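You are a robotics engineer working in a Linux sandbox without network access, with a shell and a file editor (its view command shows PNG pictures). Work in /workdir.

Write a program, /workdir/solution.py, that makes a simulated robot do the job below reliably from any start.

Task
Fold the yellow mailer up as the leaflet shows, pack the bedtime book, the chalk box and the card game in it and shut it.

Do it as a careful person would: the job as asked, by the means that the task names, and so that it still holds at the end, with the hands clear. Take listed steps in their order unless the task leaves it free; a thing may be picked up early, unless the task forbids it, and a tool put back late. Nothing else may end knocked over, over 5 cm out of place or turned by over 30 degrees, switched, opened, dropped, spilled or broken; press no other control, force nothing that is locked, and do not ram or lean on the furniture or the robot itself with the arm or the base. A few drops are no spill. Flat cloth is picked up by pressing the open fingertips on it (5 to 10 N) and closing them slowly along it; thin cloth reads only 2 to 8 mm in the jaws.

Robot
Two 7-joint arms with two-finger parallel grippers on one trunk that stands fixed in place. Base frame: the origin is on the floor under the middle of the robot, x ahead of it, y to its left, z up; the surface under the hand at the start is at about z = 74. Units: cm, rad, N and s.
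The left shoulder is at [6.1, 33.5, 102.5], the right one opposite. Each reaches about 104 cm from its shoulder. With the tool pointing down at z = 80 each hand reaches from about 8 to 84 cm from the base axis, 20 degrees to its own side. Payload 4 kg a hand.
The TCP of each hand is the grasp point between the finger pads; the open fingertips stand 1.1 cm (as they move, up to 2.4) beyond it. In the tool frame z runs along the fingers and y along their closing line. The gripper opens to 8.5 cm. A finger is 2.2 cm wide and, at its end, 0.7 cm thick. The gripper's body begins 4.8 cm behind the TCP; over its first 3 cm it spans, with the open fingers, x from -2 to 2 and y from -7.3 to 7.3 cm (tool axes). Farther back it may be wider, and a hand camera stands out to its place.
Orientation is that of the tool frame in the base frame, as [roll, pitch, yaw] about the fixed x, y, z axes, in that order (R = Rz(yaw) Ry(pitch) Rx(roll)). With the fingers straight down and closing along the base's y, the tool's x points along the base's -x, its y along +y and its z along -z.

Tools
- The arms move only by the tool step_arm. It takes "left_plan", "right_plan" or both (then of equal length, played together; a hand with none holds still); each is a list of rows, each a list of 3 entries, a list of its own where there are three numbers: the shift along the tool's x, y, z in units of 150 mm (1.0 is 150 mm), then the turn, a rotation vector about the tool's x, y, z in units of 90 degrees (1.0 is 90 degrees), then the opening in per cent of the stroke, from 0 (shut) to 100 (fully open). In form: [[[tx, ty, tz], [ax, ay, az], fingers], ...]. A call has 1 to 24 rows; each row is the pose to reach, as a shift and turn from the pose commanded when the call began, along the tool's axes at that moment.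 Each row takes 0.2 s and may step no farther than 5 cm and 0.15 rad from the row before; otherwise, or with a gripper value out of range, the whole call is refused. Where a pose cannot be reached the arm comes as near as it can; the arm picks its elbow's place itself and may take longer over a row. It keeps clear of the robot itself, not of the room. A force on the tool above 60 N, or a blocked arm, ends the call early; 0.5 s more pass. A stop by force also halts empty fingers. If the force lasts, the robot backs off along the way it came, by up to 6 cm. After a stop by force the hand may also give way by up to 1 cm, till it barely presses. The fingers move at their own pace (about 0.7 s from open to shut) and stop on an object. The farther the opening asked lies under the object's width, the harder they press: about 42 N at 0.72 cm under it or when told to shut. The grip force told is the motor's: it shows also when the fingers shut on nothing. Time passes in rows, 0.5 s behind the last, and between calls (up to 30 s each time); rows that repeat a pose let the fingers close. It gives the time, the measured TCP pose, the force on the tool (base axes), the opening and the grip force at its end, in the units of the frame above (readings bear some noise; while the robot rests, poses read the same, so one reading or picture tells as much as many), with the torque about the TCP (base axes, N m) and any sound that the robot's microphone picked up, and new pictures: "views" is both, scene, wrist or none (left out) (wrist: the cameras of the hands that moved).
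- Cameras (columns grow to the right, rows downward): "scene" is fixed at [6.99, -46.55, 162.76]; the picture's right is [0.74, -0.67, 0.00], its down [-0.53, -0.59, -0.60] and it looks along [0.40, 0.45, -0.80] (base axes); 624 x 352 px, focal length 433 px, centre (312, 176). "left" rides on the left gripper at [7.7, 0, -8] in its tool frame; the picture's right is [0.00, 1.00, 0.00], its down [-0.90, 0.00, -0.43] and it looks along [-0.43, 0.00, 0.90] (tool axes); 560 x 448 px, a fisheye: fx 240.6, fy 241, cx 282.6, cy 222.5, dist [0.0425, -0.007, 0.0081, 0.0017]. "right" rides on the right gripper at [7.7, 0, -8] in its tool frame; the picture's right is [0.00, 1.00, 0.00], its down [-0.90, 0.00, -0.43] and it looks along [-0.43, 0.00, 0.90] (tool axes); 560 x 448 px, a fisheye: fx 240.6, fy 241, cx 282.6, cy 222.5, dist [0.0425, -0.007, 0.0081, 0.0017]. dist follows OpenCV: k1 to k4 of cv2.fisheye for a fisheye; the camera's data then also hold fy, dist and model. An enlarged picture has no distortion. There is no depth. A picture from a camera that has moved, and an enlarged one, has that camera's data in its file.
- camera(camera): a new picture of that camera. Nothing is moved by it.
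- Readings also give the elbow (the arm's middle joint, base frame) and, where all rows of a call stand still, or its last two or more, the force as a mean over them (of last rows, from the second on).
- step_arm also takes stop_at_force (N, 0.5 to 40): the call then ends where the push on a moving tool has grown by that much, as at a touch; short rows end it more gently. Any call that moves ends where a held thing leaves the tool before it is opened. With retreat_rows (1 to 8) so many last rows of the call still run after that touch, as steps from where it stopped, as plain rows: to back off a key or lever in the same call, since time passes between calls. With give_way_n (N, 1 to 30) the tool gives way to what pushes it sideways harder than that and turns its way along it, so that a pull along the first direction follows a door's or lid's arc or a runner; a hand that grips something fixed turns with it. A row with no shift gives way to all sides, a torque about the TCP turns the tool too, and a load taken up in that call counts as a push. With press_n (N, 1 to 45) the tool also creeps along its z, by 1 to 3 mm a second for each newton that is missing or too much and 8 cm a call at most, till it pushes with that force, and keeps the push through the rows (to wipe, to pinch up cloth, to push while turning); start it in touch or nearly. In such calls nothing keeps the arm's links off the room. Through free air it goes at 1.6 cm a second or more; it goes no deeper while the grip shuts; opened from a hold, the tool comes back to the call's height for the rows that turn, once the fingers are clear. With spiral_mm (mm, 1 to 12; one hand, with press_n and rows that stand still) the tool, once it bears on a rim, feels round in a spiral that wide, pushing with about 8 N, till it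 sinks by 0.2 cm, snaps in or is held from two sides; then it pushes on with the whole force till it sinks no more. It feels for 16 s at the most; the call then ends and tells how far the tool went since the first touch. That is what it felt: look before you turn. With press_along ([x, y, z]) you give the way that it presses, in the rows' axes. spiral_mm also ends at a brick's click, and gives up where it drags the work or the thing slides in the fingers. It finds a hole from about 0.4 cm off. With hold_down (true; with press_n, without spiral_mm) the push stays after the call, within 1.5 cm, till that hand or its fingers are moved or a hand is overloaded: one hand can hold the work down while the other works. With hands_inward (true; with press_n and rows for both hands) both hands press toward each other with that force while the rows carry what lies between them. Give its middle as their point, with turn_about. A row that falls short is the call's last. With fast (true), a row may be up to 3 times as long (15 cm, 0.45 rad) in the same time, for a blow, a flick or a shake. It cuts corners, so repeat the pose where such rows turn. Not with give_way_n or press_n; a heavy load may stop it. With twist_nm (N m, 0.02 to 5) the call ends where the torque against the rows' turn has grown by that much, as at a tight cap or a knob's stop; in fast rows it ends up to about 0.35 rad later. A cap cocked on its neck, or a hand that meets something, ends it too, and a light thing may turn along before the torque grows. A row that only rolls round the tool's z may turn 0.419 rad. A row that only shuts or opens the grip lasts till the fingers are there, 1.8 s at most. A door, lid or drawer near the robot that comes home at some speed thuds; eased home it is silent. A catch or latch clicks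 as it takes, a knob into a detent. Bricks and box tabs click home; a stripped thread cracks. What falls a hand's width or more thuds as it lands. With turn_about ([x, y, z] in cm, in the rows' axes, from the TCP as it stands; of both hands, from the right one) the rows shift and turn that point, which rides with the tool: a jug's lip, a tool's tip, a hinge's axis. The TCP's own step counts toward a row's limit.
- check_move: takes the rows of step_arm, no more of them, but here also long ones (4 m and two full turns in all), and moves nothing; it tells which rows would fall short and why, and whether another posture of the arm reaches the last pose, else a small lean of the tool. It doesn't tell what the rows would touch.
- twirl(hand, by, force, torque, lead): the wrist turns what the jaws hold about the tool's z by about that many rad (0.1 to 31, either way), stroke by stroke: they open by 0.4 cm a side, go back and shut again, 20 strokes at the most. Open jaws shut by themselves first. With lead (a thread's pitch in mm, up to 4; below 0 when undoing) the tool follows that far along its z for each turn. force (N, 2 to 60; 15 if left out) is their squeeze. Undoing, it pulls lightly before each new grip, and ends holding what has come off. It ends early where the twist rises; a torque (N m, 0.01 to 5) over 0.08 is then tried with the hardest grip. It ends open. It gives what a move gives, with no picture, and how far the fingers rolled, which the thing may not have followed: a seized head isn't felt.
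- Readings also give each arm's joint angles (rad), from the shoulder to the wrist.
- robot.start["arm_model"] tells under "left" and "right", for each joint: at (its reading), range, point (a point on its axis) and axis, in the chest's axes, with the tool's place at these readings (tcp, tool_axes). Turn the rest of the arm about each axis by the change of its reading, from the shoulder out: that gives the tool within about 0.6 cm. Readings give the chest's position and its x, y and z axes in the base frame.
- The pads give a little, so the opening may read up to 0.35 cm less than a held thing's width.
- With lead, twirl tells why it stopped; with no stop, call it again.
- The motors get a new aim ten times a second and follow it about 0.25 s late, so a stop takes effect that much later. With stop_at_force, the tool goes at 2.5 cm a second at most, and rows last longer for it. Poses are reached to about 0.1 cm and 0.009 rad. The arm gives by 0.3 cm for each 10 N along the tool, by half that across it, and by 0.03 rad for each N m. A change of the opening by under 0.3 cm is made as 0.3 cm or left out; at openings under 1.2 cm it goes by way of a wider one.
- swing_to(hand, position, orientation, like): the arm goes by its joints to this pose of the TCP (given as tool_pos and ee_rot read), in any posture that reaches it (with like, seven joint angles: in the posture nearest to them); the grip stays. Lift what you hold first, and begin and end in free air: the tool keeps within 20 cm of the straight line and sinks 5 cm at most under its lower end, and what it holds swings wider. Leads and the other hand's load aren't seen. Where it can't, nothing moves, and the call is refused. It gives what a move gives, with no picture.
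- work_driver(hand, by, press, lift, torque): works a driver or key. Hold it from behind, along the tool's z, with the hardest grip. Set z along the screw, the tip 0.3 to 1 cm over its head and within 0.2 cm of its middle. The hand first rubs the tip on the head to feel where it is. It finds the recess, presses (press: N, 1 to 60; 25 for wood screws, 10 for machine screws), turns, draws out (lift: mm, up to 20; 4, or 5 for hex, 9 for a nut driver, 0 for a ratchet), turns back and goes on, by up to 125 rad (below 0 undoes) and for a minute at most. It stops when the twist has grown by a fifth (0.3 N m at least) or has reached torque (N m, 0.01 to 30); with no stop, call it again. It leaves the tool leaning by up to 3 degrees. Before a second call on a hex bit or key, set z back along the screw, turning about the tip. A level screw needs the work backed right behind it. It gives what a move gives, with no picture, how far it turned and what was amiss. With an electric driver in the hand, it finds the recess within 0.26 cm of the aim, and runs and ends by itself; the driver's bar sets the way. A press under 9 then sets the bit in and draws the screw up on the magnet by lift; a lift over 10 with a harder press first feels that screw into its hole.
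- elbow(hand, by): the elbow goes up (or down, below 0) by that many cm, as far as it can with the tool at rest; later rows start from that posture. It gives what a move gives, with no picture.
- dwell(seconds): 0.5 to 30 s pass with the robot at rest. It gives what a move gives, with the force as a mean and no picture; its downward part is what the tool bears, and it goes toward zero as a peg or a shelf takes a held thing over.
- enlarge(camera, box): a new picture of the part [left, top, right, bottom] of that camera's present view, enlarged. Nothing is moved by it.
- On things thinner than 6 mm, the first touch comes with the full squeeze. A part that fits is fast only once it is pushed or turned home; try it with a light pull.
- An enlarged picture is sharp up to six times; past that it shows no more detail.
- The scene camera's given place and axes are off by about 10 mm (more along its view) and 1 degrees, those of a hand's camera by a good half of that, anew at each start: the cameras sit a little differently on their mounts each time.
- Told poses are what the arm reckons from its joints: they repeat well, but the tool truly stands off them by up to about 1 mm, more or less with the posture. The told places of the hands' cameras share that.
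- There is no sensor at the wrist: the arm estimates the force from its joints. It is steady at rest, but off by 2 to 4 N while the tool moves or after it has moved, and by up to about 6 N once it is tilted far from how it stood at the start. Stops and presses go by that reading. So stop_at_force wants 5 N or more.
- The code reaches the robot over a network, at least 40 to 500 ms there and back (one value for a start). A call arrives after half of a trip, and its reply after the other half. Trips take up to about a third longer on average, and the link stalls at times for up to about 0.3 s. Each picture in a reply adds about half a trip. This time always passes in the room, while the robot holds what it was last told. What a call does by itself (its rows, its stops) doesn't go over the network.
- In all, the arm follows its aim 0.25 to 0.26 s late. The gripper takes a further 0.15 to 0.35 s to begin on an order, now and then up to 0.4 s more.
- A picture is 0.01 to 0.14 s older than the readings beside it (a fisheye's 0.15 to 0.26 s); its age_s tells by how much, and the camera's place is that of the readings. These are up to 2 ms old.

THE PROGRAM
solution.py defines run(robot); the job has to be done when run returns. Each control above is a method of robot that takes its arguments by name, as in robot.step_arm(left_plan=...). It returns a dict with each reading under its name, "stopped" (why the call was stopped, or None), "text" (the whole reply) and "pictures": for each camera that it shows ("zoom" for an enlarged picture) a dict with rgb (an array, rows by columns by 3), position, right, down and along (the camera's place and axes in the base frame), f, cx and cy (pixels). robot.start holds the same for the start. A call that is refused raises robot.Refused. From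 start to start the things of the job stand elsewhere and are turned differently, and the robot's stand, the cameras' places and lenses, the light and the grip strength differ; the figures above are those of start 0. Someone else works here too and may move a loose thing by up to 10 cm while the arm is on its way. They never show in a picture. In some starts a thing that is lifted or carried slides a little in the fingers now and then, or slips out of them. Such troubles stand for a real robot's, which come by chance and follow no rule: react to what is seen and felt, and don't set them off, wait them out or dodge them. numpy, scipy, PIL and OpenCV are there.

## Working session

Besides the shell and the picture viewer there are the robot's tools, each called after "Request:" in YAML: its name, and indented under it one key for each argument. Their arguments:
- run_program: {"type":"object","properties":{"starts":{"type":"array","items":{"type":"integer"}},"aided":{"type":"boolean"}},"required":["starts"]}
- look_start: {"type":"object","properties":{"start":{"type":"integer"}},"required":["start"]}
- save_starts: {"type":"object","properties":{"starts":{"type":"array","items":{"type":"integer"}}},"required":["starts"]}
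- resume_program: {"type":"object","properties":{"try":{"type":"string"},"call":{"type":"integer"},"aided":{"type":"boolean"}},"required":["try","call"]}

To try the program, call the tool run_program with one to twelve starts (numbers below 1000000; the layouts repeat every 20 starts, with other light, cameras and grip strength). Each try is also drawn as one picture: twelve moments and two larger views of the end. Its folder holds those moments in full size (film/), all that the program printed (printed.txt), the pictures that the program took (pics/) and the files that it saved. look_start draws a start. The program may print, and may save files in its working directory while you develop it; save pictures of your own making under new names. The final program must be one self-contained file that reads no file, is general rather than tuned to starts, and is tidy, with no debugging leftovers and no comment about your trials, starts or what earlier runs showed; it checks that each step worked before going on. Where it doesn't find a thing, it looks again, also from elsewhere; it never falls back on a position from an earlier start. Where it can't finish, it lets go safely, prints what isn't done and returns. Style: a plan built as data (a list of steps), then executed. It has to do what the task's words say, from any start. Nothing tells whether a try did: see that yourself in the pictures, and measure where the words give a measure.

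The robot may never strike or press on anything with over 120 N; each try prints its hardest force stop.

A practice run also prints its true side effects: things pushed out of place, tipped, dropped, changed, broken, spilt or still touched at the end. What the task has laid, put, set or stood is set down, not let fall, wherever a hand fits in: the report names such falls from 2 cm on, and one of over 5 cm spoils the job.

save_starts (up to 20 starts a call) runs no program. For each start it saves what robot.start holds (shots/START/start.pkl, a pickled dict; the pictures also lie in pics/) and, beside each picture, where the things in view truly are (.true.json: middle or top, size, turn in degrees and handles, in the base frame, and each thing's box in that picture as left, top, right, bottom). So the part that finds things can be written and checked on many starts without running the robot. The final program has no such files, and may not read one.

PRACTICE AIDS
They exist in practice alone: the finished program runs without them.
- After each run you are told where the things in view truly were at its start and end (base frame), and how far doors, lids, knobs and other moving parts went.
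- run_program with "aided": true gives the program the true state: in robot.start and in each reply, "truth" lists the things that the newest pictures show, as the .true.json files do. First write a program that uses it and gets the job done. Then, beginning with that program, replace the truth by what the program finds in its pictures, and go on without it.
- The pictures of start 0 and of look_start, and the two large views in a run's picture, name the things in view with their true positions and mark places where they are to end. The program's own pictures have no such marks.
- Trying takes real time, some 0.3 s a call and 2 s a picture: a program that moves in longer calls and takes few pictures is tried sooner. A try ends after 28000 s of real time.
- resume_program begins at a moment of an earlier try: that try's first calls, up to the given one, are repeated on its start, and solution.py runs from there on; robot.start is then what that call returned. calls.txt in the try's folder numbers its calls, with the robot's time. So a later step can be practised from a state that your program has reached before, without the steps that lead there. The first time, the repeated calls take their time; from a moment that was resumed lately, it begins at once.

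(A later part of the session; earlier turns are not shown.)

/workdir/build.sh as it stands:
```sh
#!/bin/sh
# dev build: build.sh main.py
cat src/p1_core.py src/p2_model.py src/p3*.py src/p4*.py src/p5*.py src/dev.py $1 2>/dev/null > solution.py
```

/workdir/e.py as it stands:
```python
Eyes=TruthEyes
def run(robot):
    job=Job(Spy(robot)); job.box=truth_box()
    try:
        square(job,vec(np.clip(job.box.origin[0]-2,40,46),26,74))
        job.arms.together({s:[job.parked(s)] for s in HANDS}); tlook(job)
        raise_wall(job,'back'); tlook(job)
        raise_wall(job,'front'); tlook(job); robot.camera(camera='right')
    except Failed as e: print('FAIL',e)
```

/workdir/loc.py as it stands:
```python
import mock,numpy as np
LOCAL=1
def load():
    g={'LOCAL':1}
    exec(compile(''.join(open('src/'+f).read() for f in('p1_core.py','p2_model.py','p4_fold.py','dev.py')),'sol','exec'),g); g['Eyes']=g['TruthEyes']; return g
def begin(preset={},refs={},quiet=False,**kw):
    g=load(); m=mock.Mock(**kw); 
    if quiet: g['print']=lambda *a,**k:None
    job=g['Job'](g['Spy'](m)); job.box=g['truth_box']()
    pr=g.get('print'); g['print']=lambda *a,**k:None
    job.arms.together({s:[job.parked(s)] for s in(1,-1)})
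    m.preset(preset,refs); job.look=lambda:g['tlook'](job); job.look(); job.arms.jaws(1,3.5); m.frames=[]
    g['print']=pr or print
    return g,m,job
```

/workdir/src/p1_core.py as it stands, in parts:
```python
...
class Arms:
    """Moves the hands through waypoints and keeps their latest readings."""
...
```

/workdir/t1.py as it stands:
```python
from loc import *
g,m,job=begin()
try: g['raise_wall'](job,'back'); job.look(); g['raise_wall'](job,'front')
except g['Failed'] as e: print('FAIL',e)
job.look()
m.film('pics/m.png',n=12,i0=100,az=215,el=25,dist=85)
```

Request:
run_program:
  starts: [1,4,9,14]
  aided: true

```text
start 1: the program ran to its end; ended at 102 s after 36 calls; force stops 0; side effects: parcel right front ear is still touched; parcel left inner is still touched; picture: runs/013_start1/film.png
truly, at the start (base frame, cm): yellow mailer middle [44.3, 11.9, 74.1], turned -119.0 degrees; bedtime book middle [53.2, -39.5, 75.3], turned 109.0 degrees; yellow mailer inside top [44.6, 11.7, 74.3], turned -119.0 degrees; chalk box middle [50.3, -31.2, 75.3], turned 19.0 degrees; card game middle [47.4, -22.9, 75.3], turned 19.0 degrees; yellow mailer back wall middle [52.9, 7.2, 74.1], turned to -0.0 degrees (shut 90.0, open 0.0); gift tray middle [50.3, -31.2, 74.5], turned 19.0 degrees; yellow mailer front wall middle [35.7, 16.6, 74.1], turned to 0.0 degrees (shut 90.0, open 0.0); yellow mailer right outer wall middle [37.8, 0.0, 74.1], turned to 0.0 degrees (shut 90.0, open 0.0); yellow mailer left outer wall middle [50.7, 23.8, 74.1], turned to 0.0 degrees (shut 90.0, open 0.0); yellow mailer right back ear middle [46.9, -3.5, 74.1], turned to 0.0 degrees (shut 90.0, open 0.0); yellow mailer left back ear middle [58.6, 18.1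, 74.1], turned to 0.0 degrees (shut 90.0, open 0.0); yellow mailer right front ear middle [29.9, 5.8, 74.1], turned to -0.0 degrees (shut 90.0, open 0.0); yellow mailer left front ear middle [41.6, 27.3, 74.1], turned to -0.0 degrees (shut 90.0, open 0.0); yellow mailer right wall top middle [35.9, -3.5, 74.1], turned to 0.0 degrees (shut 90.0, open 0.0); yellow mailer left wall top middle [52.6, 27.3, 74.1], turned to 0.0 degrees (shut 90.0, open 0.0)
truly, at the end (base frame, cm): yellow mailer middle [40.7, 26.1, 74.4], turned -105.0 degrees; bedtime book middle [53.2, -39.5, 75.3], turned 109.0 degrees; yellow mailer inside top [41.1, 26.0, 74.5], turned -105.0 degrees; chalk box middle [50.3, -31.2, 75.3], turned 19.0 degrees; card game middle [47.4, -22.9, 75.3], turned 19.0 degrees; yellow mailer left wall top middle [45.1, 43.0, 74.2], turned to -0.2 degrees (shut 90.0, open 0.0); yellow mailer right front ear middle [32.4, 15.7, 78.0], turned to -3.8 degrees (shut 90.0, open 0.0); yellow mailer left inner wall middle [46.0, 46.8, 74.2], turned to 0.5 degrees (shut 90.0, open 0.0); yellow mailer left outer wall middle [44.1, 39.2, 74.2], turned to 0.9 degrees (shut 90.0, open 0.0); yellow mailer right outer wall middle [37.3, 13.0, 74.6], turned to -0.0 degrees (shut 90.0, open 0.0); yellow mailer right wall top middle [36.3, 9.2, 74.7], turned to 1.1 degrees (shut 90.0, open 0.0); yellow mailer left front ear middle [38.8, 39.3, 77.5], turned to 0.8 degrees (shut 90.0, open 0.0); yellow mailer right inner wall middle [35.3, 5.4, 74.9], turned to 1.0 degrees (shut 90.0, open 0.0); yellow mailer left back ear middle [50.9, 36.1, 77.5], turned to -12.4 degrees (shut 90.0, open 0.0); yellow mailer right back ear middle [44.4, 12.5, 78.0], turned to -4.3 degrees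 (shut 90.0, open 0.0); yellow mailer front wall middle [35.7, 27.5, 77.8], turned to 105.8 degrees (shut 90.0, open 0.0)
truly, parts that move: yellow mailer back wall turns from 90 (shut) to 0 (open) degrees: -0 at the start, -0 to 149.3 on the way, 80.4 at the end; yellow mailer front wall turns from 90 (shut) to 0 (open) degrees: 0 at the start, 0 to 105.8 on the way, 105.8 at the end; yellow mailer right outer wall turns from 90 (shut) to 0 (open) degrees: 0 at the start, 0 to 0.3 on the way, -0 at the end; yellow mailer left outer wall turns from 90 (shut) to 0 (open) degrees: 0 at the start, -0.1 to 0.9 on the way, 0.9 at the end; yellow mailer right back ear turns from 90 (shut) to 0 (open) degrees: 0 at the start, -27.7 to 55.3 on the way, -4.3 at the end; yellow mailer left back ear turns from 90 (shut) to 0 (open) degrees: 0 at the start, -26.7 to 0.1 on the way, -12.4 at the end; yellow mailer right front ear turns from 90 (shut) to 0 (open) degrees: -0 at the start, -3.9 to 55.5 on the way, -3.8 at the end; yellow mailer left front ear turns from 90 (shut) to 0 (open) degrees: -0 at the start, -0 to 0.8 on the way, 0.8 at the end

start 4: the program ran to its end; ended at 32 s after 13 calls; force stops 0; side effects: parcel back is still touched; picture: runs/013_start4/film.png
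truly, at the start (base frame, cm): yellow mailer middle [50.4, 12.9, 74.1], turned -29.0 degrees; bedtime book middle [52.0, -34.4, 75.3], turned 37.0 degrees; yellow mailer inside top [50.6, 13.3, 74.3], turned -29.0 degrees; chalk box middle [59.0, -29.2, 75.3], turned -53.0 degrees; card game middle [66.1, -23.9, 75.3], turned -53.0 degrees; gift tray middle [59.0, -29.2, 74.5], turned -53.0 degrees; yellow mailer front wall middle [45.8, 4.3, 74.1], turned to 0.0 degrees (shut 90.0, open 0.0); yellow mailer left front ear middle [35.0, 10.3, 74.1], turned to -0.0 degrees (shut 90.0, open 0.0); yellow mailer left outer wall middle [38.6, 19.3, 74.1], turned to -0.0 degrees (shut 90.0, open 0.0); yellow mailer right front ear middle [56.6, -1.4, 74.1], turned to -0.0 degrees (shut 90.0, open 0.0); yellow mailer right outer wall middle [62.3, 6.5, 74.1], turned to 0.0 degrees (shut 90.0, open 0.0); yellow mailer back wall middle [55.1, 21.5, 74.1], turned to -0.0 degrees (shut 90.0, open 0.0); yellow mailer left wall top middle [35.1, 21.2, 74.1], turned to 0.0 degrees (shut 90.0, open 0.0); yellow mailer left back ear middle [44.3, 27.2, 74.1], turned to 0.0 degrees (shut 90.0, open 0.0); yellow mailer right wall top middle [65.8, 4.6, 74.1], turned to 0.0 degrees (shut 90.0, open 0.0); yellow mailer left inner wall middle [31.6, 23.1, 74.1], turned to -0.0 degrees (shut 90.0, open 0.0)
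truly, at the end (base frame, cm): yellow mailer middle [42.7, 23.3, 74.2], turned -69.0 degrees; bedtime book middle [52.0, -34.4, 75.3], turned 37.0 degrees; yellow mailer inside top [43.0, 23.4, 74.3], turned -69.0 degrees; chalk box middle [59.0, -29.2, 75.3], turned -53.0 degrees; card game middle [66.1, -23.9, 75.3], turned -53.0 degrees; yellow mailer right back ear middle [55.9, 15.8, 75.7], turned to 33.9 degrees (shut 90.0, open 0.0); yellow mailer back wall middle [51.8, 26.8, 74.1], turned to -0.0 degrees (shut 90.0, open 0.0); yellow mailer left back ear middle [47.3, 38.2, 74.2], turned to 0.0 degrees (shut 90.0, open 0.0); yellow mailer right lid wing middle [64.9, 19.6, 74.2], turned to 0.0 degrees (shut 90.0, open 0.0); yellow mailer right outer wall middle [47.5, 10.7, 74.2], turned to -0.0 degrees (shut 90.0, open 0.0); yellow mailer lid middle [60.8, 30.3, 74.1], turned to 0.0 degrees (shut 90.0, open 0.0); yellow mailer right wall top middle [49.0, 7.0, 74.2], turned to 0.2 degrees (shut 90.0, open 0.0); yellow mailer left lid wing middle [56.7, 41.0, 74.2], turned to 0.0 degrees (shut 90.0, open 0.0); yellow mailer right inner wall middle [50.4, 3.3, 74.2], turned to 0.1 degrees (shut 90.0, open 0.0); yellow mailer left outer wall middle [37.8, 35.9, 74.2], turned to 0.0 degrees (shut 90.0, open 0.0); yellow mailer left wall top middle [36.4, 39.6, 74.2], turned to -0.0 degrees (shut 90.0, open 0.0)
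truly, parts that move: yellow mailer front wall turns from 90 (shut) to 0 (open) degrees: 0 at the start, 0 to 0 on the way, 0 at the end; yellow mailer left front ear turns from 90 (shut) to 0 (open) degrees: -0 at the start, -0 to -0 on the way, 0 at the end; yellow mailer left outer wall turns from 90 (shut) to 0 (open) degrees: -0 at the start, -0 to -0 on the way, 0 at the end; yellow mailer right front ear turns from 90 (shut) to 0 (open) degrees: -0 at the start, -0 to -0 on the way, 0 at the end; yellow mailer right outer wall turns from 90 (shut) to 0 (open) degrees: 0 at the start, 0 to 0 on the way, -0 at the end; yellow mailer back wall turns from 90 (shut) to 0 (open) degrees: -0 at the start, -0 to -0 on the way, -0 at the end; yellow mailer left wall top turns from 90 (shut) to 0 (open) degrees: 0 at the start, 0 to 0 on the way, -0 at the end; yellow mailer left back ear turns from 90 (shut) to 0 (open) degrees: 0 at the start, 0 to 0 on the way, 0 at the end

start 9: the program ran to its end; ended at 115 s after 48 calls; force stops 0; side effects: none; picture: runs/013_start9/film.png
truly, at the start (base frame, cm): yellow mailer middle [47.4, 17.8, 74.1], turned -91.0 degrees; bedtime book middle [53.2, -14.7, 75.3], turned -48.0 degrees; yellow mailer inside top [47.8, 17.8, 74.3], turned -91.0 degrees; chalk box middle [59.1, -21.3, 75.3], turned -138.0 degrees; card game middle [65.0, -27.8, 75.3], turned -138.0 degrees; yellow mailer left outer wall middle [47.5, 31.3, 74.1], turned to 0.0 degrees (shut 90.0, open 0.0); yellow mailer back wall middle [57.2, 17.7, 74.1], turned to -0.0 degrees (shut 90.0, open 0.0); yellow mailer left back ear middle [57.2, 30.0, 74.1], turned to 0.0 degrees (shut 90.0, open 0.0); yellow mailer left wall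 top middle [47.6, 35.3, 74.1], turned to 0.0 degrees (shut 90.0, open 0.0); yellow mailer front wall middle [37.6, 17.9, 74.1], turned to 0.0 degrees (shut 90.0, open 0.0); yellow mailer left front ear middle [37.8, 30.2, 74.1], turned to -0.0 degrees (shut 90.0, open 0.0); yellow mailer left inner wall middle [47.6, 39.2, 74.1], turned to 0.0 degrees (shut 90.0, open 0.0); yellow mailer lid middle [66.8, 17.6, 74.1], turned to -0.0 degrees (shut 90.0, open 0.0); yellow mailer left lid wing middle [66.9, 29.1, 74.1], turned to 0.0 degrees (shut 90.0, open 0.0); yellow mailer right inner wall middle [47.2, -3.6, 74.1], turned to 0.0 degrees (shut 90.0, open 0.0); yellow mailer right outer wall middle [47.3, 4.3, 74.1], turned to 0.0 degrees (shut 90.0, open 0.0)
truly, at the end (base frame, cm): yellow mailer middle [46.7, 25.7, 74.1], turned -90.0 degrees; bedtime book middle [53.2, -14.7, 75.3], turned -48.0 degrees; yellow mailer inside top [47.1, 25.7, 74.3], turned -90.0 degrees; chalk box middle [59.1, -21.3, 75.3], turned -138.0 degrees; card game middle [65.0, -27.8, 75.3], turned -138.0 degrees; yellow mailer left lid wing middle [56.0, 37.1, 87.1], turned to 0.2 degrees (shut 90.0, open 0.0); yellow mailer left inner wall middle [46.7, 47.1, 74.2], turned to 0.3 degrees (shut 90.0, open 0.0); yellow mailer right inner wall middle [46.7, 4.3, 74.3], turned to 0.9 degrees (shut 90.0, open 0.0); yellow mailer right lid wing middle [55.9, 14.2, 87.1], turned to 1.1 degrees (shut 90.0, open 0.0); yellow mailer right front ear middle [39.9, 13.4, 77.6], turned to -4.5 degrees (shut 90.0, open 0.0); yellow mailer left front ear middle [39.6, 37.9, 77.6], turned to -10.2 degrees (shut 90.0, open 0.0); yellow mailer left wall top middle [46.7, 43.2, 74.2], turned to -0.3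 degrees (shut 90.0, open 0.0); yellow mailer right wall top middle [46.7, 8.2, 74.2], turned to 1.0 degrees (shut 90.0, open 0.0); yellow mailer left outer wall middle [46.7, 39.2, 74.2], turned to 0.0 degrees (shut 90.0, open 0.0); yellow mailer left back ear middle [54.1, 37.9, 77.5], turned to -8.6 degrees (shut 90.0, open 0.0); yellow mailer right outer wall middle [46.7, 12.2, 74.2], turned to 0.1 degrees (shut 90.0, open 0.0)
truly, parts that move: yellow mailer left outer wall turns from 90 (shut) to 0 (open) degrees: 0 at the start, -4.2 to 0.6 on the way, 0 at the end; yellow mailer back wall turns from 90 (shut) to 0 (open) degrees: -0 at the start, -0.1 to 147.5 on the way, 75.9 at the end; yellow mailer left back ear turns from 90 (shut) to 0 (open) degrees: 0 at the start, -21.7 to 0.1 on the way, -8.6 at the end; yellow mailer left wall top turns from 90 (shut) to 0 (open) degrees: 0 at the start, -0.5 to 1.4 on the way, -0.3 at the end; yellow mailer front wall turns from 90 (shut) to 0 (open) degrees: 0 at the start, -0.1 to 149.3 on the way, 82.9 at the end; yellow mailer left front ear turns from 90 (shut) to 0 (open) degrees: -0 at the start, -25.5 to 0.9 on the way, -10.2 at the end; yellow mailer left inner wall turns from 90 (shut) to 0 (open) degrees: 0 at the start, 0 to 1.8 on the way, 0.3 at the end; yellow mailer lid turns from 90 (shut) to 0 (open) degrees: -0 at the start, -0 to 0.9 on the way, 0.9 at the end

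start 14: the program ran to its end; ended at 100 s after 36 calls; force stops 0; side effects: parcel right front ear is still touched; parcel left inner is still touched; picture: runs/013_start14/film.png
truly, at the start (base frame, cm): yellow mailer middle [43.1, 13.9, 74.1], turned -139.0 degrees; bedtime book middle [38.7, -23.2, 75.3], turned -6.0 degrees; yellow mailer inside top [43.3, 13.6, 74.3], turned -139.0 degrees; chalk box middle [47.5, -24.2, 75.3], turned -96.0 degrees; card game middle [56.2, -25.2, 75.3], turned -96.0 degrees; yellow mailer left outer wall middle [53.3, 22.7, 74.1], turned to 0.0 degrees (shut 90.0, open 0.0); gift tray middle [47.5, -24.2, 74.5], turned -96.0 degrees; yellow mailer left wall top middle [56.3, 25.4, 74.1], turned to 0.0 degrees (shut 90.0, open 0.0); yellow mailer left back ear middle [58.7, 14.6, 74.1], turned to 0.0 degrees (shut 90.0, open 0.0); yellow mailer left front ear middle [46.0, 29.2, 74.1], turned to -0.0 degrees (shut 90.0, open 0.0); yellow mailer left inner wall middle [59.3, 27.9, 74.1], turned to 0.0 degrees (shut 90.0, open 0.0); yellow mailer back wall middle [49.5, 6.5, 74.1], turned to -0.0 degrees (shut 90.0, open 0.0); yellow mailer front wall middle [36.7, 21.3, 74.1], turned to 0.0 degrees (shut 90.0, open 0.0); yellow mailer left lid wing middle [64.4, 6.7, 74.1], turned to 0.0 degrees (shut 90.0, open 0.0); yellow mailer right lid wing middle [47.1, -8.3, 74.1], turned to 0.0 degrees (shut 90.0, open 0.0); yellow mailer lid middle [55.8, -0.8, 74.1], turned to 0.0 degrees (shut 90.0, open 0.0)
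truly, at the end (base frame, cm): yellow mailer middle [40.1, 25.7, 74.4], turned -103.0 degrees; bedtime book middle [38.7, -23.2, 75.3], turned -6.0 degrees; yellow mailer inside top [40.5, 25.6, 74.6], turned -103.0 degrees; chalk box middle [47.5, -24.2, 75.3], turned -96.0 degrees; card game middle [56.2, -25.2, 75.3], turned -96.0 degrees; yellow mailer left wall top middle [44.0, 42.7, 74.2], turned to 0.6 degrees (shut 90.0, open 0.0); yellow mailer right front ear middle [31.3, 15.1, 78.0], turned to 0.6 degrees (shut 90.0, open 0.0); yellow mailer left inner wall middle [44.8, 46.6, 74.2], turned to 0.5 degrees (shut 90.0, open 0.0); yellow mailer left outer wall middle [43.1, 38.9, 74.2], turned to -0.6 degrees (shut 90.0, open 0.0); yellow mailer right outer wall middle [37.2, 12.5, 74.5], turned to 0.3 degrees (shut 90.0, open 0.0); yellow mailer right wall top middle [36.3, 8.6, 74.6], turned to 1.1 degrees (shut 90.0, open 0.0); yellow mailer left front ear middle [36.6, 39.1, 77.8], turned to 0.8 degrees (shut 90.0, open 0.0); yellow mailer left back ear middle [50.0, 36.0, 77.6], turned to -12.1 degrees (shut 90.0, open 0.0); yellow mailer right inner wall middle [35.4, 4.8, 74.8], turned to 0.7 degrees (shut 90.0, open 0.0); yellow mailer right back ear middle [44.3, 12.2, 77.9], turned to -4.3 degrees (shut 90.0, open 0.0); yellow mailer front wall middle [33.9, 27.1, 78.0], turned to 86.3 degrees (shut 90.0, open 0.0)
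truly, parts that move: yellow mailer left outer wall turns from 90 (shut) to 0 (open) degrees: 0 at the start, -1.4 to 0 on the way, -0.6 at the end; yellow mailer left wall top turns from 90 (shut) to 0 (open) degrees: 0 at the start, -0.4 to 0.6 on the way, 0.6 at the end; yellow mailer left back ear turns from 90 (shut) to 0 (open) degrees: 0 at the start, -26.8 to 0 on the way, -12.1 at the end; yellow mailer left front ear turns from 90 (shut) to 0 (open) degrees: -0 at the start, -0 to 0.8 on the way, 0.8 at the end; yellow mailer left inner wall turns from 90 (shut) to 0 (open) degrees: 0 at the start, 0 to 0.8 on the way, 0.5 at the end; yellow mailer back wall turns from 90 (shut) to 0 (open) degrees: -0 at the start, -0 to 149.4 on the way, 80.5 at the end; yellow mailer front wall turns from 90 (shut) to 0 (open) degrees: 0 at the start, 0 to 86.3 on the way, 86.3 at the end; yellow mailer left lid wing turns from 90 (shut) to 0 (open) degrees: 0 at the start, 0 to 0 on the way, 0 at the end
```

```bash
cd /workdir; cat runs/013_start1/log.txt | cut -c1-150; for s in 4 9 14; do echo; grep -E "LOOK|FAIL| b=| f=" runs/013_start$s/log.txt | cut -c1-150; done
```

```text
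[1] square:8 t4 L[-3  0 16] g8.6 (44.3 11.9 0.1 -29 t0)   
[2] square:9 t8 L[ 6 -2 14] g8.6 (41.1 25.8 0.1 -14 t0)   
[3] square:10 t11 L[-1  0 -1] g8.5 (40.7 25.9 0.1 -13 t0)   
[4] run:4 t14 L[ 0  2 -2] g3.5 R[-1 -3  0] g3.5 (40.7 25.9 0.1 -13 t0)   
LOOK (40.7 25.9 -13.0) 
[8] raise_wall:3 t20 L[-4  4 26] g3.7 (40.7 25.9 0.1 -13 t0)   
[9] lift_edge:7 t25 R[-3 -9  6] g3.8 (40.7 25.9 0.1 -13 t0)   
[10] lift_edge:9 t29 R[-1  2  1] g3.5 (40.7 25.9 0.1 -13 t0) rbe=26  
[11] raise_wall:12 t31 R[-1 -3  0] g3.5 (40.8 25.9 0.1 -13 t0) rbe=39  
[12] raise_wall:13 t33 R[-1 -4  1] g0.3 (40.8 25.9 0.1 -13 t0) rbe=55  
[13] raise_wall:14 t35 L[ 0  2 -2] g3.5 (40.8 26.0 0.0 -13 t0)  ['stopped in row 4 (left hand): the held thing left the tool; the commanded pose is no
[14] raise_wall:14 t39 L[-3  4 26] g8.6 (40.8 26.0 0.1 -13 t0)   
[15] raise_wall:15 t44 R[ 2 -2 -1] g0.3 (40.7 26.0 0.1 -14 t0) rbe=3 b=83  
[16] raise_wall:15 t47 R[ 1 -5  0] g0.5 (40.6 25.9 0.1 -14 t0) rbe=-14 lbe=-5 b=140  
[17] raise_wall:16 t50 R[-2 -3 -1] g0.3 (40.6 26.0 0.1 -14 t0) rbe=2 lbe=0 b=83  
[18] raise_wall:17 t52 R[-2 -3 -1] g3.5 (40.6 26.0 0.1 -14 t0) b=65  
[19] raise_wall:18 t54 R[-2 -3 -2] g3.5 (40.7 26.0 0.1 -14 t0) rbe=5  
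[20] raise_wall:25 t59 R[ 8 -5 12] g0.0 (40.6 26.0 0.0 -14 t0) rbe=-4 lbe=-4 b=139  
[21] raise_wall:26 t61 R[  7 -16  36] g0.0 (40.6 26.0 0.0 -14 t0) rbe=-17 lbe=-16 b=145  
[22] raise_wall:27 t62 R[  6 -16  38] g0.0 (40.6 26.0 0.0 -14 t0) rbe=-27 lbe=-26 b=149  
[23] raise_wall:28 t66 R[ 0 -3 -1] g0.0 (40.6 26.0 0.1 -14 t0) rbe=-4 lbe=-12 b=80  
[24] raise_wall:29 t69 L[ 0  2 -1] g3.5 R[-1 -2 -1] g3.5 (40.6 26.0 0.0 -14 t0)   
LOOK (40.6 26.0 -14.0) b=149 lbe=-12 rbe=-4
[28] raise_wall:3 t75 L[ 2  3 36] g3.6 (40.6 26.0 0.1 -14 t0)   
[29] lift_edge:7 t80 R[ -4 -12   6] g3.8 (40.6 26.0 0.1 -14 t0)   
[30] lift_edge:9 t84 R[-1  2  2] g3.5 (40.6 26.0 0.1 -14 t0) rfe=33  
[31] raise_wall:12 t86 R[-1 -3  0] g3.5 (40.6 26.0 0.1 -14 t0) rfe=40  
[32] raise_wall:13 t88 R[-1 -5  0] g0.3 (40.6 26.0 0.1 -14 t0) rfe=55  
[33] raise_wall:14 t90 L[ 1  2 -2] g2.5 (40.7 26.1 0.1 -14 t0)  ['stopped in row 4 (left hand): the held thing left the tool; the commanded pose is no
[34] raise_wall:14 t94 L[-5  3 24] g8.6 (40.7 26.1 0.1 -14 t0)   
[35] raise_wall:15 t99 R[-1 -2  0] g0.3 (40.7 26.1 0.1 -14 t0) rfe=3 f=83  
[36] raise_wall:15 t101 R[-1 -4 -2] g0.3 (40.7 26.1 0.3 -15 t1) rfe=-3 f=105 b=78 ['the right upper arm leant on something, up to 64 N', 'hardest pres
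FAIL stopped in row 6 (right hand): the arm was blocked (upper arm on something outside); the commanded pose is now the measured one

LOOK (42.7 23.3 21.0) 
FAIL a pose was out of reach

LOOK (46.2 25.3 0.0) 
[15] raise_wall:15 t40 R[-1 -2 -4] g0.3 (46.2 25.4 0.1 0 t0) rbe=3 b=82  
[16] raise_wall:15 t43 R[-1 -3  0] g0.5 (46.2 25.4 0.1 0 t0) rbe=-14 lbe=-5 b=140  
[17] raise_wall:16 t45 R[-1 -4 -4] g0.3 (46.2 25.4 0.2 0 t1) rbe=3 lo=-2 lbe=0 b=83  
[18] raise_wall:17 t47 R[ 0 -4 -3] g3.5 (46.2 25.4 0.1 0 t0) rbe=4 lo=0 b=65  
[20] raise_wall:25 t54 R[ 8 -2  9] g0.0 (46.1 25.4 0.0 -1 t0) rbe=-3 lbe=-3 b=138  
[21] raise_wall:26 t55 R[ 7 -6 30] g0.0 (46.1 25.4 0.0 -1 t0) rbe=-14 lbe=-13 b=144  
[22] raise_wall:27 t56 R[ 6 -9 33] g0.0 (46.1 25.4 0.0 -1 t0) rbe=-22 lbe=-21 b=147  
[23] raise_wall:28 t59 R[ 0 -4 -2] g0.0 (46.1 25.4 0.1 -1 t0) rbe=-4 lbe=-8 b=77  
LOOK (46.1 25.4 -1.0) b=148 lbe=-9 rbe=-4
[35] raise_wall:15 t91 R[ 0 -2 -1] g0.3 (46.3 25.6 0.2 -1 t0) rfe=3 f=83  
[36] raise_wall:15 t94 R[ 2 -1  0] g0.5 (46.3 25.5 0.1 -1 t0) rfe=-14 lfe=-10 f=142  
[37] raise_wall:16 t97 R[ 2 -1 -3] g0.3 (46.2 25.5 0.3 -1 t1) rfe=3 li=1 lo=-4 lfe=-1 f=84  
[38] raise_wall:17 t98 R[ 0 -6 -3] g3.5 (46.2 25.5 0.1 -1 t0) lo=0 f=74  
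[40] raise_wall:25 t105 R[-8 -6  9] g0.0 (46.7 25.6 0.0 0 t0) rfe=-4 lfe=-4 f=139 b=76  
[41] raise_wall:26 t106 R[-16 -15  35] g0.0 (46.9 25.7 0.0 0 t0) rfe=-17 lfe=-16 f=146  
[42] raise_wall:27 t107 R[-14 -14  36] g0.0 (46.9 25.7 0.0 0 t0) rfe=-26 lfe=-25 f=149  
[43] raise_wall:28 t111 R[-1 -2 -2] g0.0 (46.8 25.7 0.1 0 t0) rfe=-4 lfe=-10 f=82  
LOOK (46.7 25.7 0.0) f=83 b=76 lfe=-10 lbe=-9 rfe=-4 rbe=-4

LOOK (40.0 25.9 -13.0) 
[15] raise_wall:15 t44 R[-1  3 -1] g0.3 (39.9 25.9 0.1 -13 t0) rbe=3 b=83  
[16] raise_wall:15 t47 R[4 2 4] g0.5 (39.9 25.8 0.1 -13 t0) rbe=-14 lbe=-7 b=141  
[17] raise_wall:16 t50 R[-1  4  0] g0.3 (39.9 25.8 0.1 -13 t0) rbe=3 lbe=0 b=83  
[18] raise_wall:17 t51 R[-1  0  0] g3.5 (39.9 25.8 0.1 -13 t0) b=66  
[20] raise_wall:25 t59 R[ 6 -4 11] g0.0 (39.8 25.9 0.0 -14 t0) rbe=-4 lbe=-4 b=139  
[21] raise_wall:26 t60 R[  7 -13  39] g0.0 (39.8 25.9 0.0 -14 t0) rbe=-17 lbe=-16 b=145  
[22] raise_wall:27 t62 R[  6 -12  40] g0.0 (39.8 25.9 0.0 -14 t0) rbe=-27 lbe=-26 b=149  
[23] raise_wall:28 t65 R[0 2 0] g0.0 (39.8 25.9 0.1 -14 t0) rbe=-4 lbe=-12 b=80  
LOOK (39.8 25.9 -14.0) b=149 lbe=-12 rbe=-4
[35] raise_wall:15 t99 R[-2  7  2] g0.3 (39.7 25.8 0.1 -14 t0) rfe=3 f=83  
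[36] raise_wall:15 t100 R[ 0  1 -1] g0.3 (40.1 25.7 0.3 -13 t1) rfe=0 f=86 ['the right upper arm leant on something, up to 65 N', 'hardest press of ba
FAIL stopped in row 3 (right hand): the arm was blocked (upper arm on something outside); the commanded pose is now the measured one
```

```bash
cd /workdir
grep -h -E "=1[3-9][0-9]" runs/00[3-9]*/log.txt runs/010*/log.txt | sed 's/.*T (/(/' | cut -c1-120 | head -30; grep -h -E "1[4-8][0-9]" runs/00[3-5]*/printed.txt | cut -c1-200 | head
```

```text
([47.5, 18.1, 74.1], -91.0, 0) rfe=145
([47.5, 18.1, 74.1], -91.0, 0) rfe=146
([47.5, 18.1, 74.1], -91.0, 0) rfe=167
([47.5, 18.1, 74.1], -91.0, 0) rfe=172
([48.0, 17.9, 74.1], -91.0, 0) fw=143 l=0 llw=0 rfe=-10 rwt=0
right_ee_rot: [-3.14, 0.0, 3.141]
right_elbow: [18.3, -38.39, 142.38]
  # 4 ["left joints allow a turn about the tool's z of: [0.175, -6.283]"]
right_ee_rot: [-3.14, 0.0, 3.141]
right_elbow: [18.3, -38.29, 142.4]
```

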